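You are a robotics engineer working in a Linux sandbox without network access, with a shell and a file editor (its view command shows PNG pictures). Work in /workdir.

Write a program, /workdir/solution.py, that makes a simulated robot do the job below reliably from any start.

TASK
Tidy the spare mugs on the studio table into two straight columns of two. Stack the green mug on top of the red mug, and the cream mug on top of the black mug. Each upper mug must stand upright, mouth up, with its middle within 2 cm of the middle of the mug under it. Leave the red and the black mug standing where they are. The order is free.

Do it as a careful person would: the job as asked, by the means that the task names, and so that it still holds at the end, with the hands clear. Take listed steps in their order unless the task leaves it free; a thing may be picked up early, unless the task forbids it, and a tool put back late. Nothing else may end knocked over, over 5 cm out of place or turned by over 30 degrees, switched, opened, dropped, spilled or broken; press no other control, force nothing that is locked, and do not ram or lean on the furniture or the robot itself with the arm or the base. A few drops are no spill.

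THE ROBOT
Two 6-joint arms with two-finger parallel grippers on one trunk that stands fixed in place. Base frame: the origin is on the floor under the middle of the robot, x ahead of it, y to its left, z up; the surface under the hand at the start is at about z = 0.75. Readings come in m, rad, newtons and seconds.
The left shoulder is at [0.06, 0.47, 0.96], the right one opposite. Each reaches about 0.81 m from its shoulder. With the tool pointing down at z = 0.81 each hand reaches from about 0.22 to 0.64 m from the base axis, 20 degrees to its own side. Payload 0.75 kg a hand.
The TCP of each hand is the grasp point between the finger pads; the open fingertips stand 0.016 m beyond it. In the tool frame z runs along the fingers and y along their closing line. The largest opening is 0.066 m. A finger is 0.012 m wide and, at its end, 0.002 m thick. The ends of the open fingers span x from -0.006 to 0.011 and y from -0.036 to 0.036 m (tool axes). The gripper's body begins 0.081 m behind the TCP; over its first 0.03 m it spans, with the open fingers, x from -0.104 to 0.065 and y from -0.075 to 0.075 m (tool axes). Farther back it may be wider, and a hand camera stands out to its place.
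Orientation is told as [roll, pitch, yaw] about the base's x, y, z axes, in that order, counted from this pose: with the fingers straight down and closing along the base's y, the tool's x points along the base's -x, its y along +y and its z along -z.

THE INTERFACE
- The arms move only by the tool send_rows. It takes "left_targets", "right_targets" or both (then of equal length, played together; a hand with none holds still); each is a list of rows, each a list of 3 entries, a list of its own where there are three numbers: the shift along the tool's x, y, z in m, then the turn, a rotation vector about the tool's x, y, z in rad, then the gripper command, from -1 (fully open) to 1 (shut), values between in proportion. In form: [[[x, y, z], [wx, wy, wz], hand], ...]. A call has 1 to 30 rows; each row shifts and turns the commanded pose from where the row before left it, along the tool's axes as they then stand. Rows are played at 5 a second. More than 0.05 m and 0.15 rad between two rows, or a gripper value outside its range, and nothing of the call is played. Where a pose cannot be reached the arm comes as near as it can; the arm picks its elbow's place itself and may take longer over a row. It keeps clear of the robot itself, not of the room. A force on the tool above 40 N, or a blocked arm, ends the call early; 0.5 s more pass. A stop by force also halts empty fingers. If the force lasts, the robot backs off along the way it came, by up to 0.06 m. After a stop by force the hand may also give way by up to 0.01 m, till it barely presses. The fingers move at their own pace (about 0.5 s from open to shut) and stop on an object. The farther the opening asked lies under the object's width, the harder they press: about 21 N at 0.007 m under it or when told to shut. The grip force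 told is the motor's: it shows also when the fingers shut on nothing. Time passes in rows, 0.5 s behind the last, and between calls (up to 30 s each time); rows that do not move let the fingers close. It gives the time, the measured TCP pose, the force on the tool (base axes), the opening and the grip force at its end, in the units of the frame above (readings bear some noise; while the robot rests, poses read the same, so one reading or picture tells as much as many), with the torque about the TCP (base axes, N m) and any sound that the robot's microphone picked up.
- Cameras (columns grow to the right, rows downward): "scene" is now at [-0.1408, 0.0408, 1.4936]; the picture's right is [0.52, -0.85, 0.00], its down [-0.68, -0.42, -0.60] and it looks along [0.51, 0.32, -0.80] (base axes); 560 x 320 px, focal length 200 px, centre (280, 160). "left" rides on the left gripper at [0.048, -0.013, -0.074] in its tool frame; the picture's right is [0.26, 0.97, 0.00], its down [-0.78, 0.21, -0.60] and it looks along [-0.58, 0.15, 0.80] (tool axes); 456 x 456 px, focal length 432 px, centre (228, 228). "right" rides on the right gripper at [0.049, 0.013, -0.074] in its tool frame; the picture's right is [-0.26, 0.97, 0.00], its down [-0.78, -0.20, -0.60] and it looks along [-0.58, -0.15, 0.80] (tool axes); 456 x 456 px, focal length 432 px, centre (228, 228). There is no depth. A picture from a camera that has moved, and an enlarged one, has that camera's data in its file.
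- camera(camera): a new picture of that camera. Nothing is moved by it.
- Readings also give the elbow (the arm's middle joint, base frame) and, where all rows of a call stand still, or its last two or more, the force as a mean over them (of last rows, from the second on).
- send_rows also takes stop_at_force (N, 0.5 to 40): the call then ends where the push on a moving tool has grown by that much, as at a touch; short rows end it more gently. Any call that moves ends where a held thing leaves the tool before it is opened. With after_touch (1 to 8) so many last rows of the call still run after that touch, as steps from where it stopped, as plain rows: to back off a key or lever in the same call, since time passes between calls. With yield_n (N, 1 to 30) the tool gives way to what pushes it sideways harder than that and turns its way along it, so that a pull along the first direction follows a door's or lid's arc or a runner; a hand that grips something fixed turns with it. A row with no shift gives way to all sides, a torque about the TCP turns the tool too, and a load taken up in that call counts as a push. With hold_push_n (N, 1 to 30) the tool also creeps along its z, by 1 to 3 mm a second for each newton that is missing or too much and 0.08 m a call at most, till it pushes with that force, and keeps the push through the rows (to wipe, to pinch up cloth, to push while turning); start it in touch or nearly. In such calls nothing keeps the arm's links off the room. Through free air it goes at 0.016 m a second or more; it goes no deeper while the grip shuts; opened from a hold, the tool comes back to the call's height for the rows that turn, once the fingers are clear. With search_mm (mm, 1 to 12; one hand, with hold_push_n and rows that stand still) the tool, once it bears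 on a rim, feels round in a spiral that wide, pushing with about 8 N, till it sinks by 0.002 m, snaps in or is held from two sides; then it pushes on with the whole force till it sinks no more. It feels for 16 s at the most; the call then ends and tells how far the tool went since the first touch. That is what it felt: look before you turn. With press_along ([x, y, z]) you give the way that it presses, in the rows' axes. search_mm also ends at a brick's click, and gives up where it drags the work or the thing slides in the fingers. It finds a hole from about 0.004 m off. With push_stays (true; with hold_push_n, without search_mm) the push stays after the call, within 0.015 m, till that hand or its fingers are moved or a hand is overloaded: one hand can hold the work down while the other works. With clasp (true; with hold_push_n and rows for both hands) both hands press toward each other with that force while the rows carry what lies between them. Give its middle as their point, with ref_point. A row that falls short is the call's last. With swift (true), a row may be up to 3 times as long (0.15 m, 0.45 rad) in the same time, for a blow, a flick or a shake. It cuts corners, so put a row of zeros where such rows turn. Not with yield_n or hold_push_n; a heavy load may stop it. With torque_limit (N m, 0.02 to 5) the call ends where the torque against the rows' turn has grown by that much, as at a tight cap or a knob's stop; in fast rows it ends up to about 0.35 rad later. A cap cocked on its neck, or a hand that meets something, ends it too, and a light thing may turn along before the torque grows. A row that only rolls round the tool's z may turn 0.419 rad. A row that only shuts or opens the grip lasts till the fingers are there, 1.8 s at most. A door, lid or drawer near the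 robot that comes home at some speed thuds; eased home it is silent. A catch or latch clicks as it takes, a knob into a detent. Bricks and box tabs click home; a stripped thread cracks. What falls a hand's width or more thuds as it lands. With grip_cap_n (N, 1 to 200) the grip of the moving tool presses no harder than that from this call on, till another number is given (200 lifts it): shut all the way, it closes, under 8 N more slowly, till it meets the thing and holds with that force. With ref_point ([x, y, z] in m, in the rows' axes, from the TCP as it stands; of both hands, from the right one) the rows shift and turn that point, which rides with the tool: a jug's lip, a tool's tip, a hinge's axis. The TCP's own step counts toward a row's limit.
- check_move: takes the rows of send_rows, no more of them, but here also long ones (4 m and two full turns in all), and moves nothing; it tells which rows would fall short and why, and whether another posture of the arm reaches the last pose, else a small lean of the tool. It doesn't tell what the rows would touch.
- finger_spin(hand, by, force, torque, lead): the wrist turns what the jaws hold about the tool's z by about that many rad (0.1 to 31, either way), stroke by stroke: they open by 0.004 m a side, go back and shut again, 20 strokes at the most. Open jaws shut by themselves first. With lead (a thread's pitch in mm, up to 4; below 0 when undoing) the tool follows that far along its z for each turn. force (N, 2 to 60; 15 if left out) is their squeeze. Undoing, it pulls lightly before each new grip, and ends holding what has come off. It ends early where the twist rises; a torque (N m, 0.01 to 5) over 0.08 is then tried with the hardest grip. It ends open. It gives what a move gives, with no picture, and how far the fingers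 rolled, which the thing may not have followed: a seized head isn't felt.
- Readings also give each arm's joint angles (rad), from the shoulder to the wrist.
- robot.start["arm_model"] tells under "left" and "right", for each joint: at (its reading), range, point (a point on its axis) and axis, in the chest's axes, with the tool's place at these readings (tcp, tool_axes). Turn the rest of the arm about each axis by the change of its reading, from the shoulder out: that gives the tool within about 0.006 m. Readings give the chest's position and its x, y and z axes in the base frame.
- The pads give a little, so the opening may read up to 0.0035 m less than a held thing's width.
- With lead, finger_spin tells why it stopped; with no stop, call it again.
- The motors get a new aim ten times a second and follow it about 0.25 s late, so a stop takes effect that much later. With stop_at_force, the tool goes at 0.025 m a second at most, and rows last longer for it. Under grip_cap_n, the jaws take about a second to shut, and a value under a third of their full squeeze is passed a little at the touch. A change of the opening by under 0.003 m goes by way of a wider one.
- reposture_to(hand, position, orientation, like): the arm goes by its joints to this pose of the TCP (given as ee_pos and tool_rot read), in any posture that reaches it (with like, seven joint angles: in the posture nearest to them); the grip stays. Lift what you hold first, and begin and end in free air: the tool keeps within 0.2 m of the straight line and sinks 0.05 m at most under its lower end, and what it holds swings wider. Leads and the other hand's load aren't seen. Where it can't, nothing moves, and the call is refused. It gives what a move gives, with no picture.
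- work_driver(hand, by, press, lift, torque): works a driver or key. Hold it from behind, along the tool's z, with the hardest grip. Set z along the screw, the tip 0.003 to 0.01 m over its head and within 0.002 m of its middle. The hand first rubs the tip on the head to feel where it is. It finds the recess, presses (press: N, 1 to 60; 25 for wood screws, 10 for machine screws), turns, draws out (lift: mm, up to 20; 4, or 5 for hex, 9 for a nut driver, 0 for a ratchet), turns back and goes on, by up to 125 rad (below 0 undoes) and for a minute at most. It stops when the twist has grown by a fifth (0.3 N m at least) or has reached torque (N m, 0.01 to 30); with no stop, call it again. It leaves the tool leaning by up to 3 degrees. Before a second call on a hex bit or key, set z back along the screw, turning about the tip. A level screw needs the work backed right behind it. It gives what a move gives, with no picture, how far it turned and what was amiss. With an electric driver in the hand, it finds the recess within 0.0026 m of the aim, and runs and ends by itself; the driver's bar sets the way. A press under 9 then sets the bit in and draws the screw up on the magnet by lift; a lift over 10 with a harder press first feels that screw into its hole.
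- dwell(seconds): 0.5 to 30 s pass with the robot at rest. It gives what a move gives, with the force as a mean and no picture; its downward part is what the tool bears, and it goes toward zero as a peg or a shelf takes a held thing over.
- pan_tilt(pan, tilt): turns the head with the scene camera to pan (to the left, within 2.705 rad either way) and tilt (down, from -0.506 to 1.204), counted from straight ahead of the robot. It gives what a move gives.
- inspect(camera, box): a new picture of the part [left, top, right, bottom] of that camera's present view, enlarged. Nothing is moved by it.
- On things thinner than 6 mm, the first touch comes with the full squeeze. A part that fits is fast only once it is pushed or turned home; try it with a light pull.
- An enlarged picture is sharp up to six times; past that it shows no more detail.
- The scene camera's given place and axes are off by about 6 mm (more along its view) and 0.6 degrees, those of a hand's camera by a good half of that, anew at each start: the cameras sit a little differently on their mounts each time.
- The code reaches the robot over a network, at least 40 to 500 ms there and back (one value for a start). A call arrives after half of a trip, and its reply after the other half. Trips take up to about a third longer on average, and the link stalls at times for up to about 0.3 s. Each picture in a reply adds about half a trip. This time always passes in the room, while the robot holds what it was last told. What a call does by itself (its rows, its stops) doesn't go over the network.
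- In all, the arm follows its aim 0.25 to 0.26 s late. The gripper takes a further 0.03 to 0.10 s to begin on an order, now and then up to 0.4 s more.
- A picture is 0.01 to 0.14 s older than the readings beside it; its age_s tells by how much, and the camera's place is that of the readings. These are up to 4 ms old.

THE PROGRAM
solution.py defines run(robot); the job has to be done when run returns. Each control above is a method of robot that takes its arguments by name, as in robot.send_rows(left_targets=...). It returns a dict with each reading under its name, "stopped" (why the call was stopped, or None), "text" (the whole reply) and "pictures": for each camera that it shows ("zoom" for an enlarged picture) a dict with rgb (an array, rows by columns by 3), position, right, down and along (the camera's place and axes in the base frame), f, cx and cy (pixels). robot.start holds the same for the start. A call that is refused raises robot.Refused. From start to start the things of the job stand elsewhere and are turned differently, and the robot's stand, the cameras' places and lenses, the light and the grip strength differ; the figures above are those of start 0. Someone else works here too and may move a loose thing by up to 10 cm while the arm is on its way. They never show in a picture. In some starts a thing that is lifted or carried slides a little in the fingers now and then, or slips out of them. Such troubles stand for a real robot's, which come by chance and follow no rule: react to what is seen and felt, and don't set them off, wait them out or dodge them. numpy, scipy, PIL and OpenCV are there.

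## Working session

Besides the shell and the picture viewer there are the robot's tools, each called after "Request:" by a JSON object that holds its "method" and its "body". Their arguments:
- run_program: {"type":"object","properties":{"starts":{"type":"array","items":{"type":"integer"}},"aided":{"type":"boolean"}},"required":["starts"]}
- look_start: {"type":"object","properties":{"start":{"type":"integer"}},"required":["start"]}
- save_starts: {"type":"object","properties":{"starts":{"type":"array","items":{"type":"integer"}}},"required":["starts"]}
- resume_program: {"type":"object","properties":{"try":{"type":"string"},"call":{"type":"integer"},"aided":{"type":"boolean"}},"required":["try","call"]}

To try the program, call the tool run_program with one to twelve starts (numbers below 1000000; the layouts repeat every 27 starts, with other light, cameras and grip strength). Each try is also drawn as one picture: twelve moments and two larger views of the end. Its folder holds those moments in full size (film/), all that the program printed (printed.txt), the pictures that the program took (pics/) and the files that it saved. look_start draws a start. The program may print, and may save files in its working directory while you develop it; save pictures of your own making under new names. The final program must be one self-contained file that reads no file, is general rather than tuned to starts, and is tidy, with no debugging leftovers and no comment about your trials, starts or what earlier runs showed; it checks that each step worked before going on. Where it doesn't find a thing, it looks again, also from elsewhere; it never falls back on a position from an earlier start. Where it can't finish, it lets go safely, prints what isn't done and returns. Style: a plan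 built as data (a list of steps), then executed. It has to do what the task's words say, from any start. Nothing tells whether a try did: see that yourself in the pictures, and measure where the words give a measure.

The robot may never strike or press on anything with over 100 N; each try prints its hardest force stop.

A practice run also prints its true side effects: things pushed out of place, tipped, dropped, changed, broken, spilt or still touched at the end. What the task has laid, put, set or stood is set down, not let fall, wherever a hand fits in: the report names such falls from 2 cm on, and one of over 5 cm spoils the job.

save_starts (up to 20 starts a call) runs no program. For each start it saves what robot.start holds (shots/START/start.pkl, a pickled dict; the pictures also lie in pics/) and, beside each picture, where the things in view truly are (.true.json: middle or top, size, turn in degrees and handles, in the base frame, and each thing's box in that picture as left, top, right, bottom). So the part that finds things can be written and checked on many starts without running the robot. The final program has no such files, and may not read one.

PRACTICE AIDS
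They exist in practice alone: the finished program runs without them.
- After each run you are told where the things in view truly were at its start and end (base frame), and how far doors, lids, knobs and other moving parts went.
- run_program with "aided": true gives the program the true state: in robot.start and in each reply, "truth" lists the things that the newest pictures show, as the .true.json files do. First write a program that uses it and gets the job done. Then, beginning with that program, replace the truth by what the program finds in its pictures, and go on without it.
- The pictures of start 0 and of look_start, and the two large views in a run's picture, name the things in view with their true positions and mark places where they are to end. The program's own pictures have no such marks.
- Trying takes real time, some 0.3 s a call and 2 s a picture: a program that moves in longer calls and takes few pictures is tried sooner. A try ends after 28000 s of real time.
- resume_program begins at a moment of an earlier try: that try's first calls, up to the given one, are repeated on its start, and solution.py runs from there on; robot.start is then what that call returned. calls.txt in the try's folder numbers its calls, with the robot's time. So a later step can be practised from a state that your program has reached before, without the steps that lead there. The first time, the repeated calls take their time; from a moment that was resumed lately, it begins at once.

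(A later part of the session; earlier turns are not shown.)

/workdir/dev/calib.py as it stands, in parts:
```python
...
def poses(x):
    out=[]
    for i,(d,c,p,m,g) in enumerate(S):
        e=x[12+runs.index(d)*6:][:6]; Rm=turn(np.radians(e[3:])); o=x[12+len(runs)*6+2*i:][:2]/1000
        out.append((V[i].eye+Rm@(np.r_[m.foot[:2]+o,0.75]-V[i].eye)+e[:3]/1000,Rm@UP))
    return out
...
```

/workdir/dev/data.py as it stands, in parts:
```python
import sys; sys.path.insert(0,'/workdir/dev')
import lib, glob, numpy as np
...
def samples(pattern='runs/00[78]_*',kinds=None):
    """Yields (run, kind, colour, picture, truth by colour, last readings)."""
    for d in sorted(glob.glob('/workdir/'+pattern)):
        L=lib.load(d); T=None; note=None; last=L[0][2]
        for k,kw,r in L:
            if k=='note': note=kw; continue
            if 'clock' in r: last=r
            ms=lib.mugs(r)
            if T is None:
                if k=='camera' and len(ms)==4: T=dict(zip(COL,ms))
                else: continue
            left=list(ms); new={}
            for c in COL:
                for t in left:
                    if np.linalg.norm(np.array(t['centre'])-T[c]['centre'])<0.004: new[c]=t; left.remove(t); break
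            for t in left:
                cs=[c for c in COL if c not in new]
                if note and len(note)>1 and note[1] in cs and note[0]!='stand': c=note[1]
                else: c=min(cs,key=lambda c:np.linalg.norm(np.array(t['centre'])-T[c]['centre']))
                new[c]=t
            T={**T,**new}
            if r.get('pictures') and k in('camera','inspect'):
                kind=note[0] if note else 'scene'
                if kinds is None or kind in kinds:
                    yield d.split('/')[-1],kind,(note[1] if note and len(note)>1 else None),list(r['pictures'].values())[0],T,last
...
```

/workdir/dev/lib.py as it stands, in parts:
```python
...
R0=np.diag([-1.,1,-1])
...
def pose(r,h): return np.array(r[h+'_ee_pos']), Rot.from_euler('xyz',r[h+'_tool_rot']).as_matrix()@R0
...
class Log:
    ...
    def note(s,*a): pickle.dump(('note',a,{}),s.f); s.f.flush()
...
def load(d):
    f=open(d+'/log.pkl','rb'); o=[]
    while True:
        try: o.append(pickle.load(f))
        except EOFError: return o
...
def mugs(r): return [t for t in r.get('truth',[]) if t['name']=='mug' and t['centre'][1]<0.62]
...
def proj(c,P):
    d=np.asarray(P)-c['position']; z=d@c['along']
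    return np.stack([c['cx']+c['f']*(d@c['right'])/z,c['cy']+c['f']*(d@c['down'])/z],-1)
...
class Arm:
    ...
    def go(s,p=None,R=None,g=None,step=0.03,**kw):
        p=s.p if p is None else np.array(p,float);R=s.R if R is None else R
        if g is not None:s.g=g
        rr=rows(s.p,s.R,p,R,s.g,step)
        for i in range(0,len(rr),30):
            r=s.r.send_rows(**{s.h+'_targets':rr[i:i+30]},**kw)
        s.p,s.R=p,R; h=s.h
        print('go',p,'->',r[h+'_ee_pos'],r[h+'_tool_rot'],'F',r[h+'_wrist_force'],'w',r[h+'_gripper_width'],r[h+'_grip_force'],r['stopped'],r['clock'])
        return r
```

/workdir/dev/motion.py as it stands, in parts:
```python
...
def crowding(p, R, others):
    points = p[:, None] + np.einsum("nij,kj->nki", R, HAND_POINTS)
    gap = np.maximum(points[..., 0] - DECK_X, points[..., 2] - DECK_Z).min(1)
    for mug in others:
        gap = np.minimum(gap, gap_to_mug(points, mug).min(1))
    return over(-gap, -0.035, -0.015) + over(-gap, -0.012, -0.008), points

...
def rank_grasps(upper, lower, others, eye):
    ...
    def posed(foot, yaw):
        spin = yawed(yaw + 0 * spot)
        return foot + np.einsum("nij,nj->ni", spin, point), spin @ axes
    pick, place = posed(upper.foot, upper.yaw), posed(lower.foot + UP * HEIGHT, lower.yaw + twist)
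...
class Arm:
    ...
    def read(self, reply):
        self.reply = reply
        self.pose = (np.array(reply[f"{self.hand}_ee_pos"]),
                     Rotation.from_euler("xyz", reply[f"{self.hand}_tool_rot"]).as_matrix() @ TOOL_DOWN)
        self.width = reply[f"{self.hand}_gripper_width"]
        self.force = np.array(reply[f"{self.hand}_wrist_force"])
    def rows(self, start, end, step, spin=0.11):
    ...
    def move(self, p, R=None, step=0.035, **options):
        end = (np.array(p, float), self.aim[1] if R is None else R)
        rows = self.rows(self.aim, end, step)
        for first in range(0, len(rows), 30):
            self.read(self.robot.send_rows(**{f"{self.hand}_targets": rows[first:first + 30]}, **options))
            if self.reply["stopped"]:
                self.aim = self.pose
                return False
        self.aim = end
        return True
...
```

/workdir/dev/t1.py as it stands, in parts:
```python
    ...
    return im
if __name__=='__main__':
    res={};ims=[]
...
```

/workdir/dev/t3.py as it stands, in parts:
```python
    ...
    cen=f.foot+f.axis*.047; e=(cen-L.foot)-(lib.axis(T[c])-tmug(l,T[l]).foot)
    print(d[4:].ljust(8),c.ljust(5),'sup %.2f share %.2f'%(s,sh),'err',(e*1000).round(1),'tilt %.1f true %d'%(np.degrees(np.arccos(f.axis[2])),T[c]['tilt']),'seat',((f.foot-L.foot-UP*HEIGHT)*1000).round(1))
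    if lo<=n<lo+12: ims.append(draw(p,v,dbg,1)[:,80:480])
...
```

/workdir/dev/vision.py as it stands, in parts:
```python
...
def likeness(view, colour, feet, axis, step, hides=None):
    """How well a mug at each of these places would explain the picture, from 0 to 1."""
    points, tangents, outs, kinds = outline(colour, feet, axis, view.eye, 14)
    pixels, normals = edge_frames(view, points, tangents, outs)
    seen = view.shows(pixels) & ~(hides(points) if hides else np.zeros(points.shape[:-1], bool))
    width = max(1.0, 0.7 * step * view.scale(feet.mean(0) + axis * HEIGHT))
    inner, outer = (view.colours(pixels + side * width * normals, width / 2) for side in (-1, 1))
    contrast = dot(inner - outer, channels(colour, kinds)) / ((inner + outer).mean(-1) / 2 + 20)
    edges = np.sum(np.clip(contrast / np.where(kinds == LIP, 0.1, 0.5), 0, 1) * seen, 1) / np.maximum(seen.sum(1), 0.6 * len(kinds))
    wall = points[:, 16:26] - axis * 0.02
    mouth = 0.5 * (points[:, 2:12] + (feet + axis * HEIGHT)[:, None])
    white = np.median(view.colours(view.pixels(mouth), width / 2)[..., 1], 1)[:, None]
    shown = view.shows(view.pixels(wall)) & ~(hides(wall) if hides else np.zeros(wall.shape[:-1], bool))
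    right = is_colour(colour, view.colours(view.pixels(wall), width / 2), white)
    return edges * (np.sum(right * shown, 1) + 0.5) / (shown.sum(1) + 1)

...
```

```bash
cd /workdir/dev; cat > main.py <<'EOF'
"""Stacks the green mug on the red one and the cream mug on the black one.

The head camera finds the mugs by fitting their outline. A hand pinches the upper mug's wall,
guided by its own camera, and the head camera then watches the held mug down onto its seat.
"""
from dataclasses import dataclass, replace

import cv2
import numpy as np
from scipy.spatial.transform import Rotation

STACKS = [("green", "red"), ("cream", "black")]
ATTEMPTS = 8

# The room and the robot, in m.
UP = np.array([0.0, 0.0, 1.0])
TABLE_Z = 0.75
TABLE_AREA = ((0.14, 0.72), (-0.62, 0.62))
DECK_X, DECK_Z = 0.19, 0.835
SHOULDER = {"left": np.array([0.06, 0.47, 0.96]), "right": np.array([0.06, -0.47, 0.96])}
LINK, HAND_LENGTH, FULL_OPENING = 0.303, 0.2, 0.066
TOOL_DOWN = np.diag([-1.0, 1.0, -1.0])
TRAVEL_Z = 1.03
# The gripper as boxes (low corner, high corner) in the tool's axes.
HAND_BOXES = np.array([
    [(-0.011, -0.010, -0.010), (0.011, 0.010, 0.016)],
    [(-0.020, -0.022, -0.040), (0.020, 0.022, -0.010)],
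    [(-0.030, -0.038, -0.081), (0.030, 0.038, -0.040)],
    [(-0.038, -0.075, -0.115), (0.038, 0.075, -0.081)],
    [(0.035, -0.026, -0.095), (0.065, 0.026, -0.062)],
    [(-0.104, -0.024, -0.140), (-0.038, 0.024, -0.081)],
    [(-0.035, -0.035, -0.240), (0.035, 0.035, -0.115)]])
# Ways to look at the table: head pan and tilt, and the left hand's place (the right one mirrors it).
OUTLOOKS = [(0.0, 0.95, (0.32, 0.44, 1.06)), (0.3, 1.0, (0.36, 0.58, 1.1)), (-0.3, 1.0, (0.36, 0.58, 1.1))]

# A mug, in m from the middle of its foot. Rings are (radius, height).
HEIGHT, RADIUS, FOOT_RADIUS, WALL = 0.095, 0.040, 0.038, 0.004
NESTING = 0.0035
FOOT_RING, FOOT_FILLET = (0.034, 0.004), 0.004
LINED_MOUTH = (0.0382, 0.0951), (0.0381, 0.0940)
PLAIN_MOUTH = (0.0401, 0.0933), (0.0363, 0.0941)
HANDLE_PATH = np.array([(0.044, 0.079), (0.050, 0.081), (0.060, 0.078), (0.068, 0.067), (0.072, 0.055),
                        (0.069, 0.042), (0.060, 0.028), (0.050, 0.019), (0.044, 0.016)])
HANDLE_HALF_WIDTH, HANDLE_HALF_THICKNESS = 0.0062, 0.004
# Mixes of red, green and blue in which a mug's wall, mouth and handle stand out from what is around them.
WALL_TINT = {"green": (-0.6, 1.0, -0.4), "red": (1.0, -0.5, -0.5),
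             "cream": (0.55, 0.55, -0.35), "black": (-0.5, -0.7, -1.0)}
MOUTH_TINT = {"green": (0.6, 0.0, 0.4), "red": (0.0, 0.5, 0.5),
              "cream": (0.33, 0.33, 0.33), "black": (0.33, 0.33, 0.33)}
HANDLE_TINT = {"green": (-0.2, 0.7, -0.3), "red": (0.7, -0.1, -0.3),
               "cream": (0.55, 0.55, -0.35), "black": (1.0, 0.2, -0.8)}
RIM, LIP, FOOT, SIDE = range(4)

# How a mug is handled, in m.
GRIP_DEPTH, OPENING = 0.026, 0.040
VIEWED_RIM = np.array([-0.032, 0.0, 0.1])
CLEARANCE, STANDOFF = 0.04, 0.095


class Setback(Exception):
    """A step did not work."""


# ---------------------------------------------------------------- geometry

def dot(a, b):
    return np.sum(a * b, -1)


def norm(v):
    return np.linalg.norm(v, axis=-1)


def unit(v):
    return v / (norm(v)[..., None] + 1e-12)


def wrap(angle):
    return (angle + np.pi) % (2 * np.pi) - np.pi


def turn(vector):
    return Rotation.from_rotvec(vector).as_matrix()


def yawed(angle):
    return turn(np.multiply.outer(angle, UP))


def flat(angle):
    return np.stack([np.cos(angle), np.sin(angle), 0 * angle], -1)


def tipping(start, end):
    """The shortest turn that takes one direction to another."""
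    across = np.cross(start, end)
    return turn(unit(across) * np.arctan2(norm(across), start @ end))


def lattice(*axes):
    return np.stack([grid.ravel() for grid in np.meshgrid(*axes, indexing="ij")], 1)


@dataclass
class Mug:
    colour: str
    foot: np.ndarray
    axis: np.ndarray
    yaw: float = 0.0

    @property
    def middle(self):
        return self.foot + self.axis * HEIGHT / 2

    @property
    def top(self):
        return self.foot + self.axis * HEIGHT

    @property
    def seat(self):
        """Where the foot of a mug stacked on this one rests."""
        return self.top - self.axis * NESTING

    @property
    def tilt(self):
        return np.degrees(np.arctan2(norm(self.axis[:2]), self.axis[2]))

    @property
    def frame(self):
        return tipping(UP, self.axis) @ yawed(self.yaw)

    def moved(self, spin, old, new):
        """This mug, turned by spin about the point old, which goes to new."""
        handle = spin @ self.frame[:, 0]
        return Mug(self.colour, new + spin @ (self.foot - old), spin @ self.axis, np.arctan2(handle[1], handle[0]))

    def hides(self, points, eye):
        start, ray = points - self.foot, unit(eye - points)
        rise, climb = dot(start, self.axis), dot(ray, self.axis)
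        side, drift = start - rise[..., None] * self.axis, ray - climb[..., None] * self.axis
        ends = np.stack([-rise, HEIGHT - rise]) / (climb + 1e-9)
        first, last = np.maximum(ends.min(0), 0), ends.max(0)
        nearest = np.clip(-dot(side, drift) / (dot(drift, drift) + 1e-9), first, last)
        return (last > first) & (norm(side + nearest[..., None] * drift) < RADIUS)

    def gap(self, points):
        """How far points lie from the column of room that the mug and its handle take up."""
        offset, reach = points - self.foot, flat(self.yaw)
        handle = np.clip(offset @ reach, 0, HANDLE_PATH[:, 0].max())[..., None] * reach
        beside = np.minimum(norm(offset[..., :2]) - RADIUS, norm((offset - handle)[..., :2]) - HANDLE_HALF_WIDTH)
        return np.maximum(beside, offset[..., 2] - HEIGHT)


@dataclass
class Hand:
    """A gripper at a pose, or at many, as something that blocks the view."""
    p: np.ndarray
    R: np.ndarray

    def hides(self, points, eye):
        start, ray = (points - self.p[..., None, :]) @ self.R, (eye - points) @ self.R + 1e-9
        hidden = False
        for low, high in HAND_BOXES:
            a, b = (low - start) / ray, (high - start) / ray
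            hidden = hidden | (np.maximum(np.minimum(a, b).max(-1), 0) < np.maximum(a, b).min(-1))
        return hidden


def outline(colour, foot, axis, eye, count):
    """A mug's edges as the eye sees them: points, tangents, outward ways, kinds, and which of them exist."""
    foot = foot[..., None, :]
    rise = dot(eye - foot, axis)
    level = eye - foot - rise[..., None] * axis
    near = unit(level)
    across = np.cross(axis, near)
    cover = (FOOT_RADIUS + (RADIUS - FOOT_RADIUS) * rise / HEIGHT) / norm(level)
    edge = np.arccos(np.minimum(cover, 0.7))
    steps = (np.arange(count) + 0.5) / count * 2 - 1

    def spokes(angles):
        return np.cos(angles)[..., None] * near + np.sin(angles)[..., None] * across

    def arc(kind, angles, ring, fillet=0.0):
        spoke = spokes(angles)
        tangent, core = np.cross(axis, spoke), foot + ring[0] * spoke + ring[1] * axis
        out = unit(np.cross(tangent, eye - core)) * (-1 if kind == LIP else 1)
        return kind, core + fillet * out, tangent, out

    far_ring, near_ring = PLAIN_MOUTH if colour == "cream" else LINED_MOUTH
    side, share = spokes(edge * np.sign(steps)), 0.1 + 0.8 * abs(steps)[:, None]
    wall = foot + (FOOT_RADIUS + (RADIUS - FOOT_RADIUS) * share) * side + share * HEIGHT * axis
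    kinds, *vectors = zip(arc(RIM, np.pi + (np.pi - edge) * steps, far_ring),
                          arc(LIP if colour == "cream" else RIM, 0.9 * edge * steps, near_ring),
                          arc(FOOT, edge * steps, FOOT_RING, FOOT_FILLET),
                          (SIDE, wall, axis + 0 * side, side))
    kinds = np.repeat(kinds, count)
    return *(np.concatenate(parts, -2) for parts in vectors), kinds, (kinds <= LIP) | (cover < 0.75)


# ---------------------------------------------------------------- seeing

def is_wall(colour, shades, white):
    r, g, b = np.moveaxis(shades + 4, -1, 0)
    if colour == "green":
        return (g > 1.3 * r) & (g > 1.15 * b)
    if colour == "red":
        return (r > 1.5 * g) & (r > 1.5 * b)
    plain = shades.max(-1) + 4 < 1.7 * (shades.min(-1) + 8)
    return plain & ((g > 0.7 * white) & (g > 70) if colour == "cream" else g < 0.6 * white)


def is_handle(colour, shades, white):
    r, g, b = np.moveaxis(shades + 4, -1, 0)
    if colour == "green":
        return (g > 1.15 * r) & (g > 1.1 * b)
    if colour == "red":
        return (r > 1.3 * g) & (r > 1.3 * b)
    return (r < 1.4 * g) & (g < 1.25 * r) & (g > 0.55 * white if colour == "cream" else g < 0.9 * white)


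class View:
    """A picture with its camera, and the things known to stand in its way."""

    def __init__(self, picture, blockers=(), mount=np.eye(3), rise=0.0):
        self.eye = np.array(picture["position"]) + UP * rise
        self.axes = mount @ np.array([picture["right"], picture["down"], picture["along"]])
        self.f, self.centre = picture["f"], np.array([picture["cx"], picture["cy"]])
        self.rgb = picture["rgb"].astype(np.float32)
        self.size = np.array(self.rgb.shape[1::-1])
        self.blockers, self.blurred = blockers, {}

    def pixels(self, points):
        local = (points - self.eye) @ self.axes.T
        return self.centre + self.f * local[..., :2] / np.maximum(local[..., 2:], 1e-3)

    def scale(self, point):
        """Pixels to the metre at a point."""
        return self.f / max((point - self.eye) @ self.axes[2], 0.03)

    def shows(self, points):
        pixels = self.pixels(points)
        shown = np.all((pixels > 2) & (pixels < self.size - 2), -1)
        for blocker in self.blockers:
            shown &= ~blocker.hides(points, self.eye)
        return shown

    def shades(self, pixels, blur):
        blur = max(0.7, round(blur, 1))
        if blur not in self.blurred:
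            self.blurred[blur] = cv2.GaussianBlur(self.rgb, (0, 0), blur)
        grid = (pixels - 0.5).astype(np.float32).reshape(len(pixels), -1, 2)
        values = cv2.remap(self.blurred[blur], grid, None, cv2.INTER_LINEAR, borderMode=cv2.BORDER_REPLICATE)
        return values.reshape(*pixels.shape[:-1], 3)

    def edges(self, colour, foot, axis, count):
        """The outline's points, pixels, outward normals, tints, usual contrasts, and which are in sight."""
        points, tangents, outs, kinds, exist = outline(colour, foot, axis, self.eye, count)
        pixels = self.pixels(points)
        normals = unit(self.pixels(points + 1e-4 * tangents) - pixels)[..., ::-1] * [1, -1]
        normals *= np.sign(dot(normals, self.pixels(points + 1e-4 * outs) - pixels))[..., None]
        tints = np.where((kinds <= LIP)[:, None], MOUTH_TINT[colour], WALL_TINT[colour])
        return points, pixels, normals, tints, np.where(kinds == LIP, 0.12, 0.5), exist & self.shows(points)

    def likeness(self, colour, feet, axis, step):
        """How well a mug at each of these places would explain the picture, from 0 to 1."""
        points, pixels, normals, tints, usual, seen = self.edges(colour, feet, axis, 14)
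        width = max(1.0, 0.7 * step * self.scale(feet.mean(0) + axis * HEIGHT))
        inner, outer = (self.shades(pixels + side * width * normals, width / 2) for side in (-1, 1))
        contrast = dot(inner - outer, tints) / ((inner + outer).mean(-1) / 2 + 20)
        sharp = np.sum(np.clip(contrast / usual, 0, 1) * seen, 1) / np.maximum(seen.sum(1), 28)
        mouth, wall = (points[:, 2:12] + (feet + axis * HEIGHT)[:, None]) / 2, points[:, 16:26] - axis * 0.02
        white = np.median(self.shades(self.pixels(mouth), width / 2)[..., 1], 1)[:, None]
        right, shown = is_wall(colour, self.shades(self.pixels(wall), width / 2), white), self.shows(wall)
        return sharp * (np.sum(right * shown, 1) + 0.5) / (shown.sum(1) + 1)

    def refine(self, mug, sway, reaches):
        """Fits the mug to the edges near its outline; gives it and the share of the outline that agrees.

        sway: how far the mug may be off sideways, in height and in tilt. reaches: the ever shorter
        distances over which an edge is sought.
        """
        stiffness, strayed = 1 / np.repeat(sway, (2, 1, 3)) ** 2, np.zeros(6)
        for reach in np.repeat(reaches, 2):
            points, pixels, normals, tints, usual, seen = self.edges(mug.colour, mug.foot, mug.axis, 48)
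            span = max(2.5, reach * self.scale(mug.middle))
            miss, contrast = self.nearest_edges(pixels, normals, tints, span)
            strength = np.clip(contrast / (0.35 * usual) - 0.15, 0, 1) * seen
            nudges = [*np.eye(3), *(np.cross(way, points - mug.middle) for way in np.eye(3))]
            slopes = np.stack([dot(self.pixels(points + 1e-5 * n) - pixels, normals) / 1e-5 for n in nudges], 1)
            change = np.zeros(6)
            for tolerance in span * np.array([1, 0.5, 0.3, 0.25, 0.25]):
                weights = strength / (1 + ((miss - slopes @ change) / tolerance) ** 2) ** 2 / (span / 2.5) ** 2
                change = np.linalg.solve(slopes.T * weights @ slopes + np.diag(stiffness),
                                         slopes.T * weights @ miss - stiffness * strayed)
            strayed += change
            mug = mug.moved(turn(change[3:]), mug.middle, mug.middle + change[:3])
        return mug, np.sum(strength * (abs(miss - slopes @ change) < 0.4 * span)) / max(seen.sum(), 40)

    def nearest_edges(self, pixels, normals, tints, span):
        """How far along each normal the tint falls most steeply, and the contrast there."""
        offsets, width = np.linspace(-span, span, 21), max(1.0, span / 3)
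        inner, outer = (self.shades(pixels[:, None] + (offsets[:, None] + side * width) * normals[:, None], span / 4)
                        for side in (-1, 1))
        fall = dot(inner - outer, tints[:, None]) / ((inner + outer).mean((1, 2))[:, None] / 2 + 20)
        peaks = fall[:, 1:-1] * (fall[:, 1:-1] >= fall[:, :-2]) * (fall[:, 1:-1] > fall[:, 2:])
        rows, best = np.arange(len(fall)), np.argmax(peaks * np.exp(-0.7 * (offsets[1:-1] / span) ** 2), 1)
        before, peak, after = (fall[rows, best + i] for i in range(3))
        between = np.clip(0.5 * (before - after) / np.minimum(before - 2 * peak + after, -1e-9), -1, 1)
        return offsets[best + 1] + between * span / 10, peaks[rows, best]

    def find(self, guess, spread, sway, drops=(0.0,), lean=0.0):
        """The mug that best fits within spread of the guess, lower by one of the drops and leaning; or None."""
        step = 0.005
        shifts = np.arange(-spread, spread + step / 2, step)
        feet = guess.foot + lattice(shifts, shifts, np.negative(drops))
        leans = [0 * UP, *(lean * flat(np.arange(8) * np.pi / 4) if lean else [])]
        starts = [guess]
        for axis in turn(leans) @ guess.axis:
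            places = feet + (guess.axis - axis) * HEIGHT / 2
            scores = self.likeness(guess.colour, places, axis, step)
            for _ in range(1 if lean else 3):
                starts.append(replace(guess, foot=places[np.argmax(scores)], axis=axis))
                scores[norm(places - starts[-1].foot) < 2.5 * step] = 0
        fits = [self.refine(start, sway, (step, 0.003, 0.002, 0.001)) for start in starts]
        likes = [self.likeness(mug.colour, mug.foot[None], mug.axis, 0.003)[0] for mug, _ in fits]
        (mug, support), like = max(zip(fits, likes), key=lambda fit: fit[0][1] ** 2 * fit[1])
        self.quality = support, like
        return mug if support > 0.55 and like > 0.35 else None

    def places_on_table(self, colour):
        """The likeliest places of a standing mug."""
        step = 0.008
        feet = lattice(*(np.arange(low, high, step) for low, high in TABLE_AREA), [TABLE_Z])
        scores = self.likeness(colour, feet, UP, step)
        for _ in range(3):
            if scores.max() > 0.25:
                foot = feet[np.argmax(scores)]
                scores[norm(feet - foot) < 0.05] = 0
                yield Mug(colour, foot, UP)

    def with_handle(self, mug):
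        """The mug with the direction in which the picture shows its handle."""
        yaws = np.radians(np.arange(0, 360, 2.5))
        spokes = (flat(yaws) @ tipping(UP, mug.axis).T)[:, None]
        radius, height = (np.interp(np.linspace(0, 8, 33), range(9), column)[:, None] for column in HANDLE_PATH.T)
        core = mug.foot + radius * spokes + height * mug.axis
        out = unit(np.cross(np.gradient(core, axis=1), self.eye - core))
        broad = dot(out, np.cross(mug.axis, spokes))[..., None] ** 2
        half = np.sqrt(broad * HANDLE_HALF_WIDTH ** 2 + (1 - broad) * HANDLE_HALF_THICKNESS ** 2)
        evidence = 0
        for side in (-1, 1):
            inner, outer = (self.shades(self.pixels(core + side * out * (half + gap)), 1) for gap in (-0.0013, 0.0013))
            contrast = dot(inner - outer, HANDLE_TINT[mug.colour]) / ((inner + outer).mean(-1) / 2 + 20)
            evidence += np.clip(contrast / 0.1, -0.3, 1) / 2
        white = np.median(self.shades(self.pixels(mug.top + 0.015 * spokes), 1)[..., 1])
        evidence *= np.where(is_handle(mug.colour, self.shades(self.pixels(core), 1), white), 1, 0.3)
        seen = self.shows(core) & ~mug.hides(core, self.eye)
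        return replace(mug, yaw=yaws[np.argmax(np.sum((evidence - 0.2) * seen, 1))])


class Head:
    """The scene camera, levelled by the mugs that stand on the table."""

    def __init__(self, robot):
        self.robot, self.direction, self.wide = robot, None, None
        self.mount, self.rise = np.eye(3), 0.0

    def face(self, *direction):
        if direction != self.direction:
            self.robot.pan_tilt(pan=direction[0], tilt=direction[1])
            self.direction = direction
            self.wide = View(self.robot.camera(camera="scene")["pictures"]["scene"], (), self.mount, self.rise)

    def look(self, point, half_height, blockers=()):
        """An enlarged view that reaches half_height above and below the point."""
        size = self.wide.size
        half = size / 2 * np.clip(2 * half_height * self.wide.scale(point) / size[1], 1 / 6, 1)
        centre = np.clip(self.wide.pixels(point), half, size - half)
        reply = self.robot.inspect(camera="scene", box=np.r_[centre - half, centre + half].tolist())
        return View(reply["pictures"]["zoom"], blockers, self.mount, self.rise)

    def level(self, standing):
        """Corrects the camera so that these mugs stand upright on the table; gives them as now seen."""
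        eye, axes = self.wide.eye, self.wide.axes
        spin = tipping(unit(np.median([mug.axis for mug in standing], 0)), UP)
        rise = TABLE_Z - np.median([mug.moved(spin, eye, eye).foot[2] for mug in standing])
        self.mount, self.rise = axes @ spin.T @ axes.T @ self.mount, self.rise + rise
        self.wide.eye, self.wide.axes = eye + UP * rise, axes @ spin.T
        return [mug.moved(spin, eye, self.wide.eye) for mug in standing]


# ---------------------------------------------------------------- choosing a grasp

def over(value, start, end):
    """A cost that is 0 up to start, 1 at end, and grows steeply beyond."""
    return np.maximum(0, (value - start) / (end - start)) ** 2


def wrist(hand, p, R):
    """The wrist's place, counted from the shoulder."""
    return p - HAND_LENGTH * R[..., 2] - SHOULDER[hand]


def heading(hand, p, R):
    place = wrist(hand, p, R)
    return np.arctan2(place[..., 1], place[..., 0])


def wrist_roll(hand, p, R):
    return wrap(np.arctan2(-R[..., 0, 1], R[..., 1, 1]) - heading(hand, p, R))


def strain(hand, p, R):
    """The cost of a pose near the end of the arm's reach or of its wrist's range."""
    place = wrist(hand, p, R)
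    reach = norm(place)
    slope = np.arcsin(place[..., 2] / reach) - np.arccos(np.minimum(reach / (2 * LINK), 1))
    forearm = flat(heading(hand, p, R)) * np.cos(slope)[..., None] + UP * np.sin(slope)[..., None]
    return (over(reach, 0.54, 0.58) + over(reach, 0.585, 0.59) + over(reach, 0.24, 0.2)
            + over(np.arccos(dot(forearm, R[..., 2])), 1.9, 2.05) + over(abs(wrist_roll(hand, p, R)), 2.5, 2.7))


def hand_points(p, R):
    """Corners of the open fingers and points of the gripper's body, for many poses."""
    fingers = [(x * wide, y * (OPENING / 2 + thick), z) for x in (-1, 1) for y in (-1, 1)
               for z, wide, thick in ((0.016, 0.010, 0.003), (-0.02, 0.016, 0.02), (-0.06, 0.03, 0.035))]
    body = lattice(np.linspace(-0.104, 0.065, 6), np.linspace(-0.075, 0.075, 5), [-0.081])
    return p[:, None] + np.einsum("nij,kj->nki", R, np.r_[fingers, body, [(0.06, 0.0, -0.06)]])


def crowding(points, mugs):
    """The cost of points that come near the robot's deck or the mugs."""
    gaps = [np.maximum(points[..., 0] - DECK_X, points[..., 2] - DECK_Z), *(mug.gap(points) for mug in mugs)]
    gap = np.min(gaps, (0, 2))
    return over(gap, 0.035, 0.015) + over(gap, 0.012, 0.008)


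def viewing_place(top, R):
    """Where the tool stands for its camera to see the whole mouth of a mug."""
    return top - R @ VIEWED_RIM


@dataclass
class Grasp:
    """A pinch of the wall: the tool's pose in the mug's frame, and the handles' angle in the stack."""
    hand: str
    point: np.ndarray
    axes: np.ndarray
    twist: float
    cost: float

    def on(self, mug):
        return mug.foot + mug.frame @ self.point, mug.frame @ self.axes


def rank_grasps(upper, lower, others, eye):
    """Grasps by their cost in reach, room, the head camera's view and the handles' alignment."""
    spot, side, lean, twist = np.radians(
        lattice(np.arange(60, 301, 10), [-90, 90], np.arange(-20, 21, 5), np.arange(-40, 41, 10))).T
    point = flat(spot) * (RADIUS - WALL / 2) + UP * (HEIGHT - GRIP_DEPTH)
    axes = yawed(spot + side) @ TOOL_DOWN @ turn(np.multiply.outer(lean, [0, 1, 0]))
    spin = yawed(lower.yaw + twist)
    pick = upper.foot + point @ upper.frame.T, upper.frame @ axes
    place = lower.seat + np.einsum("nij,nj->ni", spin, point), spin @ axes
    at_pick = hand_points(*pick)
    behind = np.minimum(at_pick[..., 0] - upper.foot[0] - RADIUS, TABLE_Z + 0.17 - at_pick[..., 2]).max(1)
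    edges, *_ = outline(upper.colour, lower.seat + UP * 0.015, UP, eye, 12)
    hidden = Hand(place[0] + UP * 0.015, place[1]).hides(edges, eye)
    cost = (crowding(at_pick, [lower, *others]) + crowding(hand_points(*place), others) + over(behind, 0, 0.025)
            + over(hidden[:, 12:].mean(1), 0, 0.2) + over(hidden[:, :12].mean(1), 0, 1.5)
            + over(abs(lean), 0, np.radians(20)) + 0.6 * abs(lean) + over(abs(twist), 0, np.radians(30))
            + over(abs(wrap(spot)), np.radians(90), np.radians(45)))
    lift = lower.top[2] + CLEARANCE - upper.foot[2]
    grasps = []
    for hand in SHOULDER:
        rolls = wrist_roll(hand, *pick), wrist_roll(hand, *place)
        total = (cost + np.maximum(strain(hand, pick[0] + UP * lift, pick[1]),
                                   strain(hand, viewing_place(upper.top, pick[1]), pick[1]))
                 + strain(hand, place[0] + UP * CLEARANCE, place[1]) + 0.03 * (abs(rolls[0]) + abs(rolls[1] - rolls[0])))
        grasps += [Grasp(hand, point[i], axes[i], twist[i], total[i]) for i in np.argsort(total)[:20]]
    return sorted(grasps, key=lambda grasp: grasp.cost)


# ---------------------------------------------------------------- moving

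class Arm:
    """One arm: the pose that it was told (aim) and the pose that it reads."""

    def __init__(self, robot, hand):
        self.robot, self.hand, self.grip = robot, hand, -1.0
        self.read(robot.start)
        self.aim = self.pose

    def read(self, reply):
        self.pose = (np.array(reply[f"{self.hand}_ee_pos"]),
                     Rotation.from_euler("xyz", reply[f"{self.hand}_tool_rot"]).as_matrix() @ TOOL_DOWN)
        self.width = reply[f"{self.hand}_gripper_width"]
        self.force = np.array(reply[f"{self.hand}_wrist_force"])

    def rows(self, start, end, step, spin):
        """Eased rows along a straight line, with the wrist rolling the way that stays within its range."""
        (p0, R0), (p1, R1) = start, end
        swing = (wrist_roll(self.hand, *end) - wrist_roll(self.hand, *start)
                 + wrap(heading(self.hand, *end) - heading(self.hand, *start)))
        rest = Rotation.from_matrix(R0.T @ yawed(-swing) @ R1).as_rotvec()
        speeds = np.ones(1 + int(max(norm(p1 - p0) / step, (abs(swing) + norm(rest)) / spin)))
        if len(speeds) > 2:
            speeds = np.r_[1 / 3, 2 / 3, speeds[1:], 2 / 3, 1 / 3]
        shares = np.r_[0, np.cumsum(speeds)] / speeds.sum()
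        axes = [yawed(swing * share) @ R0 @ turn(rest * share) for share in shares]
        return [[(a.T @ (p1 - p0) * share).tolist(), Rotation.from_matrix(a.T @ b).as_rotvec().tolist(), self.grip]
                for a, b, share in zip(axes, axes[1:], np.diff(shares))]

    def move(self, p, R=None, step=0.035, **options):
        """Moves the aim to a pose; tells whether the arm went all the way."""
        end = np.array(p, float), self.aim[1] if R is None else R
        rows = self.rows(self.aim, end, step, 0.11)
        for first in range(0, len(rows), 30):
            reply = self.robot.send_rows(**{f"{self.hand}_targets": rows[first:first + 30]}, **options)
            self.read(reply)
            if reply["stopped"] or "out of reach" in reply["text"]:
                self.aim = self.pose
                return False
        self.aim = end
        return True

    def shift(self, offset, step=0.01, **options):
        return self.move(self.aim[0] + offset, step=step, **options)

    def reach(self, p, R=None, step=0.035):
        """Moves to a pose and makes up for the soft joints' lag."""
        self.move(p, R, step)
        for _ in range(2):
            if norm(p - self.pose[0]) > 0.003:
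                self.shift(unit(p - self.pose[0]) * min(norm(p - self.pose[0]), 0.03))

    def set_fingers(self, opening):
        self.grip = 1 - 2 * opening / FULL_OPENING
        self.move(self.aim[0])

    def park(self, place):
        place = np.array(place) * [1, np.sign(SHOULDER[self.hand][1]), 1]
        if norm(self.aim[0] - place) > 0.001:
            if self.pose[0][2] < TRAVEL_Z - 0.02:
                self.move([*self.aim[0][:2], TRAVEL_Z], step=0.025)
            self.grip = -1.0
            self.move(place, TOOL_DOWN)


# ---------------------------------------------------------------- the job

class Job:
    """The steps of stacking one mug on another. Mugs are kept as the head camera sees them."""

    def __init__(self, robot):
        self.robot, self.head = robot, Head(robot)
        self.arms = {hand: Arm(robot, hand) for hand in SHOULDER}
        self.mugs = {}
        self.arm = self.grasp = None
        self.offset = np.zeros(3)   # from the head camera's places to those that the working arm reads
        self.hold = None            # the held mug as last seen, with the arm's pose at that time

    def others(self, *colours):
        return [mug for colour, mug in self.mugs.items() if colour not in colours]

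    def locate(self, colour):
        """Looks for a mug where it was, on the mug that it belongs on, and all over the table."""
        def guesses():
            if colour in self.mugs:
                yield self.mugs[colour]
                yield from (Mug(colour, self.mugs[lower].seat, UP) for upper, lower in STACKS
                            if upper == colour and lower in self.mugs)
            yield from self.head.look(np.r_[np.mean(TABLE_AREA, 1), TABLE_Z], 0.38).places_on_table(colour)

        for guess in guesses():
            view = self.head.look(guess.middle, 0.09, self.others(colour))
            raised = guess.foot[2] > TABLE_Z + HEIGHT / 2
            mug = view.find(guess, 0.02, (0.02, 0.02, 0.15 if raised else 0.03), lean=0.15 * raised)
            if mug:
                return view.with_handle(mug)
        return None

    def survey(self, *_):
        """Finds all four mugs, with the hands out of the way."""
        missing = [colour for stack in STACKS for colour in stack]
        for pan, tilt, place in OUTLOOKS:
            for arm in self.arms.values():
                arm.park(place)
            self.head.face(pan, tilt)
            found = {colour: self.locate(colour) for colour in missing}
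            self.mugs.update({colour: mug for colour, mug in found.items() if mug})
            missing = [colour for colour, mug in found.items() if not mug]
            if not missing:
                break
        standing = [mug for mug in self.others(*missing) if mug.foot[2] < TABLE_Z + HEIGHT / 2]
        if len(standing) > 2 and not self.head.rise:
            self.mugs.update({mug.colour: mug for mug in self.head.level(standing)})
        if missing:
            raise Setback(f"no standing {' or '.join(missing)} mug is in sight")

    def choose_grasp(self, upper, lower):
        self.grasp = rank_grasps(self.mugs[upper], self.mugs[lower], self.others(upper, lower), self.head.wide.eye)[0]
        self.arm, self.offset = self.arms[self.grasp.hand], np.zeros(3)

    def hand_view(self):
        return View(self.robot.camera(camera=self.arm.hand)["pictures"][self.arm.hand])

    def approach(self, upper, _):
        """Brings the hand over the mug and measures with its camera where the mug stands for this arm."""
        mug, arm = self.mugs[upper], self.arm
        _, R = self.grasp.on(mug)
        place = viewing_place(mug.top, R)
        arm.move([*place[:2], max(place[2], TRAVEL_Z)], R)
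        arm.move(place, R)
        seen = self.hand_view().find(mug, 0.035, (0.03, 0.02, 0.08))
        if not seen:
            raise Setback(f"the {upper} mug is not where it was")
        self.skew = tipping(mug.axis, seen.axis)
        self.offset = seen.moved(self.skew.T, arm.pose[0], arm.pose[0]).top - mug.top

    def confirm(self, upper):
        """Checks with the hand's camera that the mug is still in front of the fingers."""
        mug, tcp = self.mugs[upper], self.arm.pose[0]
        expected = mug.moved(self.skew, tcp - self.offset, tcp)
        view = self.hand_view()
        seen, support = view.refine(expected, (0.004, 0.003, 0.01), (0.006, 0.004, 0.002, 0.001))
        self.dbg = support, seen.top - expected.top
        if support < 0.3:
            raise Setback(f"the {upper} mug is not between the fingers")

    def grip(self, upper, _):
        mug, arm = self.mugs[upper], self.arm
        p, R = self.grasp.on(mug)
        p = p + self.offset
        arm.grip = 1 - 2 * OPENING / FULL_OPENING
        arm.reach(p + mug.axis * 0.06, R, step=0.02)
        self.confirm(upper)
        arm.shift(p - arm.pose[0], stop_at_force=20)
        self.confirm(upper)
        if norm(p - arm.pose[0]) > 0.002:
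            arm.shift(p - arm.pose[0], stop_at_force=20)
        if norm(p - arm.pose[0]) > 0.012:
            raise Setback("the fingers did not get round the wall")
        arm.set_fingers(0)
        self.hold = mug, arm.pose
        self.check_hold()

    def check_hold(self):
        if not 0.002 < self.arm.width < 0.011:
            self.hold = None
            raise Setback("the fingers do not hold the wall")

    @property
    def held(self):
        """Where the held mug is, going by the arm's move since it was last seen."""
        mug, (p0, R0) = self.hold
        p, R = self.arm.pose
        return mug.moved(R @ R0.T, p0 - self.offset, p - self.offset)

    def blockers(self, *colours):
        return [Hand(self.arm.pose[0] - self.offset, self.arm.pose[1]), *self.others(*colours)]

    def watch(self, upper, lower, thorough=False):
        """Measures the held mug with the head camera."""
        self.check_hold()
        guess = self.held
        view = self.head.look(guess.middle, 0.095, self.blockers(upper, lower))
        mug = None if thorough else view.find(guess, 0.005, (0.01, 0.01, 0.1))
        if not mug or view.quality[0] < 0.75:
            mug = view.find(guess, 0.02, (0.02, 0.02, 0.15), drops=(0.0, 0.015, 0.03), lean=0.15)
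        if not mug:
            raise Setback(f"the held {upper} mug cannot be made out")
        self.hold = mug, self.arm.pose
        return mug

    def guide(self, foot, yaw=None, step=0.01, tolerance=0.0015):
        """Brings the held mug upright, with its foot to a place."""
        for _ in range(4):
            mug, (p, R) = self.held, self.arm.aim
            spin = yawed(0.0 if yaw is None else yaw - mug.yaw) @ tipping(mug.axis, UP)
            if norm(foot - mug.foot) < tolerance and mug.tilt < 1:
                break
            arrived = self.arm.move(foot + self.offset + spin @ (p - self.offset - mug.foot), spin @ R, step)
            self.check_hold()
            if not arrived:
                break
            step = 0.01

    def lift(self, upper, lower):
        foot = self.held.foot
        self.arm.shift(UP * (self.mugs[lower].top[2] + CLEARANCE - foot[2]), step=0.02)
        self.check_hold()

    def carry(self, upper, lower):
        """Stops short of the lower mug to see both mugs again, then goes over it."""
        base = self.mugs[lower]
        above = base.top + UP * CLEARANCE
        back = (self.held.foot - above) * [1, 1, 0]
        short = above + unit(back) * min(norm(back), STANDOFF)
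        self.guide(short, base.yaw + self.grasp.twist, step=0.02, tolerance=0.008)
        mug = self.watch(upper, lower, thorough=True)
        view = self.head.look(base.middle, 0.09, [mug, *self.blockers(upper, lower)])
        base = view.find(replace(base, axis=UP), 0.01, (0.02, 0.0005, 0.005))
        if not base:
            raise Setback(f"the {lower} mug is not where it was")
        self.mugs[lower] = base
        if mug.foot[2] < above[2] - 0.015 or mug.tilt > 5:
            self.guide(short, tolerance=0.008)
        self.guide(base.top + UP * 0.025, step=0.015, tolerance=0.004)

    def seat(self, upper, lower):
        seat = self.mugs[lower].seat
        for gap in (0.016, 0.008):
            for _ in range(3):
                mug = self.watch(upper, lower)
                if norm((mug.foot - seat)[:2]) < 0.002 and mug.tilt < 1.5 and mug.foot[2] < seat[2] + gap + 0.002:
                    break
                self.guide(seat + UP * gap)
        for _ in range(8):
            before = self.arm.pose[0][2]
            self.arm.shift(-UP * 0.003)
            sunk = before - self.arm.pose[0][2]
            mug = self.watch(upper, lower)
            if sunk < 0.0012 and mug.foot[2] < seat[2] + 0.005:
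                return
        raise Setback(f"the {upper} mug does not come to rest")

    def release(self, upper, _):
        self.mugs[upper], self.hold = self.held, None
        self.arm.set_fingers(0.03)
        self.arm.shift(UP * 0.09, step=0.015)

    def is_stacked(self, upper, lower):
        if upper not in self.mugs or lower not in self.mugs:
            return False
        mug, base = self.mugs[upper], self.mugs[lower]
        return norm(mug.foot - base.seat) < 0.01 and mug.tilt < 5

    def verify(self, upper, lower):
        self.survey()
        if not self.is_stacked(upper, lower):
            raise Setback(f"the {upper} mug does not stand straight on the {lower} one")

    def let_go(self):
        """Sets a held mug down where it was picked up, and takes the hand away."""
        if self.hold:
            try:
                home = self.mugs[self.hold[0].colour]
                self.guide(np.r_[home.foot[:2], self.held.foot[2]], home.yaw, step=0.02, tolerance=0.005)
                self.guide(home.foot + UP * 0.01, tolerance=0.005)
                self.arm.shift(-UP * 0.016, step=0.004)
            except Setback:
                pass
            self.hold = None
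        if self.arm and self.arm.pose[0][2] < TRAVEL_Z - 0.02:
            self.arm.set_fingers(OPENING)
            self.arm.shift(UP * 0.09, step=0.015)


STEPS = [Job.choose_grasp, Job.approach, Job.grip, Job.lift, Job.carry, Job.seat, Job.release, Job.verify]


def run(robot):
    job = Job(robot)
    for _ in range(ATTEMPTS):
        try:
            job.survey()
            plan = [(step, stack) for stack in STACKS if not job.is_stacked(*stack) for step in STEPS]
            for step, stack in plan:
                step(job, *stack)
            break
        except Setback as setback:
            print(f"Setback: {setback}.")
            job.let_go()
    for upper, lower in STACKS:
        print(f"{upper} on {lower}: {'done' if job.is_stacked(upper, lower) else 'NOT done'}")
EOF
cat > trace.py <<'EOF'
"""Dev wrapper: logs every call and traces the steps against the truth."""
import sys; sys.path.insert(0,'/workdir/dev')
import numpy as np, lib, main, traceback
from main import *
def mm(v): return '['+' '.join('%6.1f'%x for x in np.asarray(v)*1000)+']'
class Truth:
    def __init__(s): s.T=None
    def update(s,r,prefer=None):
        ms=lib.mugs(r); COL=['green','red','cream','black']
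        if s.T is None:
            if len(ms)==4: s.T=dict(zip(COL,ms))
            return
        left=list(ms); new={}
        for c in COL:
            for t in left:
                if np.linalg.norm(np.array(t['centre'])-s.T[c]['centre'])<0.004: new[c]=t; left.remove(t); break
        for t in left:
            cs=[c for c in COL if c not in new]
            if not cs: continue
            c=min(cs,key=lambda c:np.linalg.norm(np.array(t['centre'])-s.T[c]['centre'])-(0.08 if c==prefer else 0)); new[c]=t
        s.T.update(new)
    def rel(s,u,l):
        if s.T is None: return ''
        return 'T mid'+mm(lib.axis(s.T[u])-lib.axis(s.T[l])-UP*0.0915)+' tilt %d'%s.T[u]['tilt']
def run(robot,patch=None):
    out=open('out.txt','w',buffering=1); P=lambda *a:print(*a,file=out); tr=Truth(); cur=[None,None]
    class L(lib.Log):
        def __getattr__(s,k):
            f=lib.Log.__getattr__(s,k)
            def g(**kw):
                r=f(**kw); tr.update(r,cur[0])
                if k=='send_rows' and (r['stopped'] or 'out of reach' in r['text']): P('      STOP',r['stopped'],'reach' if 'out of reach' in r['text'] else '')
                if 'clock' in r: s.clock=r['clock']
                return r
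            return g
    rb=L(robot); rb.clock=0
    main.print=lambda *a:(P('>>',*a),print(*a))
    if patch: patch()
    def wrapstep(f):
        def g(job,*a):
            cur[:]=a; rb.note(f.__name__,*a); P('==',f.__name__,*a,'t=%.0f'%rb.clock); f(job,*a)
            if f.__name__=='choose_grasp':
                q=job.grasp; P('   %s cost %.1f spot %.0f lean %.0f twist %.0f'%(q.hand,q.cost,np.degrees(np.arctan2(q.point[1],q.point[0])),np.degrees(np.arcsin(q.axes[2,0])),np.degrees(q.twist)))
            if f.__name__=='approach': P('   offset',mm(job.offset),'skew',np.degrees(job.skew[:2,2]).round(1))
            if f.__name__ in('release','grip','lift'): P('   w %.4f'%job.arm.width,tr.rel(*a))
        return g
    main.STEPS[:]=[wrapstep(f) for f in main.STEPS]
    def after(cls,name,show):
        f=getattr(cls,name)
        def g(s,*a,**k):
            r=None
            try: r=f(s,*a,**k); return r
            finally: show(s,r,*a)
        setattr(cls,name,g)
    q=[None]; sights=[]
    def sfind(s,r,g,*a): q[0]=s.quality; rb.note('fit',g.colour,r and (r.foot,r.axis,r.yaw),s.quality); (r or P('      nofit',g.colour,np.round(s.quality,2)))
    after(View,'find',sfind)
    def swatch(s,r,u,l):
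        if r: b=s.mugs[l]; P('   see foot',mm(r.foot-b.seat),'ax',np.degrees(r.axis[:2]).round(1),'q%.2f'%q[0][0],'mid',mm(r.middle-b.foot-UP*(0.0915+0.0475)),tr.rel(u,l),'lag',mm(s.arm.pose[0]-s.arm.aim[0]),'F',s.arm.force.round(0))
    after(Job,'watch',swatch)
    after(Job,'confirm',lambda s,r,u:P('   confirm %.2f'%s.dbg[0],mm(s.dbg[1])))
    def ssurvey(s,r,*a):
        for u,l in STACKS:
            if u in s.mugs and l in s.mugs: m=s.mugs[u]; P('   survey',u,mm(m.foot-s.mugs[l].seat),'tilt %.1f'%m.tilt,'yaws %.0f %.0f'%(np.degrees(wrap(m.yaw)),np.degrees(wrap(s.mugs[l].yaw))),tr.rel(u,l),*([tr.T[u]['yaw'],tr.T[l]['yaw']] if tr.T else []))
    after(Job,'survey',ssurvey)
    try: main.run(rb)
    except Exception: traceback.print_exc(file=out); raise
EOF
cat > ../solution.py <<'EOF'
import sys; sys.path.insert(0,'/workdir/dev')
import importlib.util
spec=importlib.util.spec_from_file_location('devtrace','/workdir/dev/trace.py'); m=importlib.util.module_from_spec(spec); spec.loader.exec_module(m)
run=m.run
EOF
mv trace.py devtrace.py; cat > ../solution.py <<'EOF'
import sys; sys.path.insert(0,'/workdir/dev')
from devtrace import run
EOF
cat > plantest.py <<'EOF'
import sys; sys.path.insert(0,'/workdir/dev')
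from main import *
import lib, json, time
def layout(i):
    th=json.load(open(f'/workdir/shots/{i}/pics/000_scene.true.json'))['things']
    ms=[t for t in th if t['name']=='mug'][:4]
    return {c:Mug(c,lib.axis(t)*[1,1,0]+UP*.75,UP,np.radians(t['yaw'])) for c,t in zip(['green','red','cream','black'],ms)}
if __name__=='__main__':
  eye=np.array([-.13,0.0,1.49])
  for i in range(27):
    m=layout(i); out=[]
    for u,l,others in [('green','red',[m['cream'],m['black']]),('cream','black',[m['red'],replace(m['red'],foot=m['red'].seat)])]:
            t=time.time();g=rank_grasps(m[u],m[l],others,eye)[0]
            p,R=g.on(Mug(u,m[l].seat+UP*0.015,UP,m[l].yaw+g.twist)); hid=Hand(p,R).hides(outline(u,m[l].seat+UP*.015,UP,eye,12)[0],eye)
            out.append('%s %4.1f sp%4d ln%3d tw%3d r%.3f hid %.2f %.2f'%(g.hand[0],g.cost,np.degrees(np.arctan2(g.point[1],g.point[0])),np.round(np.degrees(np.arcsin(g.axes[2,0]))),np.round(np.degrees(g.twist)),norm(wrist(g.hand,p,R)),hid[:12].mean(),hid[12:].mean()))
    print('%2d'%i,' | '.join(out),'d %.3f %.3f %.3f'%(norm(m['green'].foot-m['red'].foot),norm(m['black'].foot-m['red'].foot),norm(m['black'].foot-m['cream'].foot)))
  print(time.time()-t)
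EOF
python3 plantest.py
```

```text
 0 l  1.2 sp -90 ln 10 tw 10 r0.528 hid 0.67 0.14 | r  1.4 sp-160 ln  5 tw 10 r0.541 hid 0.75 0.11 d 0.296 0.168 0.129
 1 l  0.8 sp 170 ln -5 tw  0 r0.427 hid 0.83 0.00 | r  0.3 sp -90 ln  0 tw  0 r0.475 hid 0.67 0.00 d 0.145 0.210 0.172
 2 l  0.4 sp -90 ln  0 tw  0 r0.452 hid 0.75 0.00 | r  0.8 sp -90 ln  0 tw-10 r0.553 hid 0.75 0.06 d 0.264 0.251 0.256
 3 l  0.3 sp -90 ln  0 tw  0 r0.429 hid 0.67 0.00 | r  0.8 sp-150 ln -5 tw  0 r0.526 hid 0.75 0.00 d 0.202 0.152 0.144
 4 l  1.3 sp -90 ln  0 tw  0 r0.571 hid 0.75 0.03 | r  0.6 sp-100 ln  0 tw  0 r0.463 hid 0.83 0.03 d 0.208 0.235 0.237
 5 l  1.8 sp -90 ln 10 tw 20 r0.510 hid 0.75 0.17 | r  1.4 sp 180 ln -5 tw 10 r0.509 hid 0.75 0.03 d 0.172 0.163 0.112
 6 l  0.7 sp 170 ln -5 tw  0 r0.486 hid 0.75 0.00 | r  0.3 sp -90 ln  0 tw  0 r0.500 hid 0.58 0.00 d 0.300 0.205 0.139
 7 l  0.3 sp -90 ln  0 tw  0 r0.391 hid 0.67 0.00 | r  3.8 sp -59 ln-15 tw 10 r0.577 hid 0.75 0.14 d 0.149 0.194 0.267
 8 l  1.0 sp 160 ln -5 tw-10 r0.528 hid 0.75 0.00 | r  1.8 sp 170 ln  0 tw  0 r0.571 hid 0.50 0.00 d 0.156 0.220 0.176
 9 l  0.7 sp 170 ln -5 tw  0 r0.473 hid 0.67 0.00 | r  0.7 sp-150 ln -5 tw  0 r0.478 hid 0.67 0.00 d 0.207 0.286 0.178
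10 l  0.8 sp 170 ln -5 tw  0 r0.433 hid 0.83 0.03 | r  0.7 sp-160 ln -5 tw  0 r0.509 hid 0.67 0.00 d 0.182 0.222 0.191
11 l  0.7 sp-160 ln -5 tw  0 r0.433 hid 0.67 0.00 | r  1.2 sp -90 ln  0 tw  0 r0.449 hid 0.67 0.00 d 0.237 0.192 0.170
12 l  0.3 sp -90 ln  0 tw  0 r0.480 hid 0.67 0.00 | r  0.8 sp 180 ln  5 tw  0 r0.499 hid 0.67 0.00 d 0.201 0.198 0.236
13 l  0.4 sp -90 ln  0 tw  0 r0.442 hid 0.75 0.00 | r  2.7 sp -59 ln  5 tw  0 r0.454 hid 0.83 0.00 d 0.280 0.148 0.282
14 l  2.0 sp-130 ln-15 tw 10 r0.562 hid 0.75 0.03 | r  1.3 sp 160 ln  0 tw-10 r0.483 hid 0.75 0.00 d 0.283 0.125 0.136
15 l  0.3 sp -90 ln  0 tw  0 r0.498 hid 0.67 0.00 | r  0.3 sp -90 ln  0 tw  0 r0.390 hid 0.75 0.00 d 0.200 0.217 0.110
16 l  1.5 sp -80 ln-10 tw 10 r0.561 hid 0.58 0.00 | r  0.3 sp -90 ln  0 tw  0 r0.493 hid 0.58 0.00 d 0.337 0.179 0.107
17 l  0.6 sp -90 ln  0 tw 10 r0.543 hid 0.75 0.00 | r  1.2 sp-140 ln -5 tw  0 r0.559 hid 0.75 0.06 d 0.314 0.163 0.133
18 l  0.7 sp 170 ln -5 tw  0 r0.524 hid 0.75 0.00 | r  0.8 sp 170 ln -5 tw-10 r0.506 hid 0.75 0.00 d 0.172 0.187 0.244
19 l  0.7 sp 180 ln -5 tw  0 r0.370 hid 0.75 0.00 | r  2.2 sp -90 ln 10 tw 10 r0.552 hid 0.67 0.22 d 0.232 0.228 0.159
20 l  0.9 sp-150 ln-10 tw  0 r0.546 hid 0.58 0.00 | r  0.7 sp -90 ln  0 tw  0 r0.431 hid 0.67 0.00 d 0.255 0.244 0.135
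21 l  1.6 sp 160 ln-10 tw-10 r0.556 hid 0.75 0.08 | r  0.7 sp-160 ln -5 tw  0 r0.483 hid 0.67 0.00 d 0.289 0.158 0.240
22 l  0.7 sp -90 ln  0 tw  0 r0.537 hid 0.58 0.00 | r  3.1 sp -90 ln 20 tw-10 r0.571 hid 0.58 0.00 d 0.220 0.234 0.204
23 l  0.6 sp -90 ln -5 tw  0 r0.537 hid 0.83 0.00 | r  0.3 sp -90 ln  0 tw  0 r0.454 hid 0.67 0.00 d 0.263 0.176 0.258
24 l  2.1 sp -90 ln  5 tw 20 r0.555 hid 0.58 0.19 | r  6.4 sp 119 ln-15 tw  0 r0.576 hid 0.75 0.06 d 0.149 0.147 0.158
25 l  0.6 sp-100 ln  0 tw-10 r0.455 hid 0.83 0.03 | r  2.1 sp 160 ln  0 tw-20 r0.525 hid 0.83 0.17 d 0.179 0.182 0.266
26 l  0.4 sp -90 ln  0 tw  0 r0.532 hid 0.75 0.06 | r  1.4 sp -90 ln  0 tw  0 r0.453 hid 0.83 0.03 d 0.184 0.195 0.214
0.3770332336425781
```

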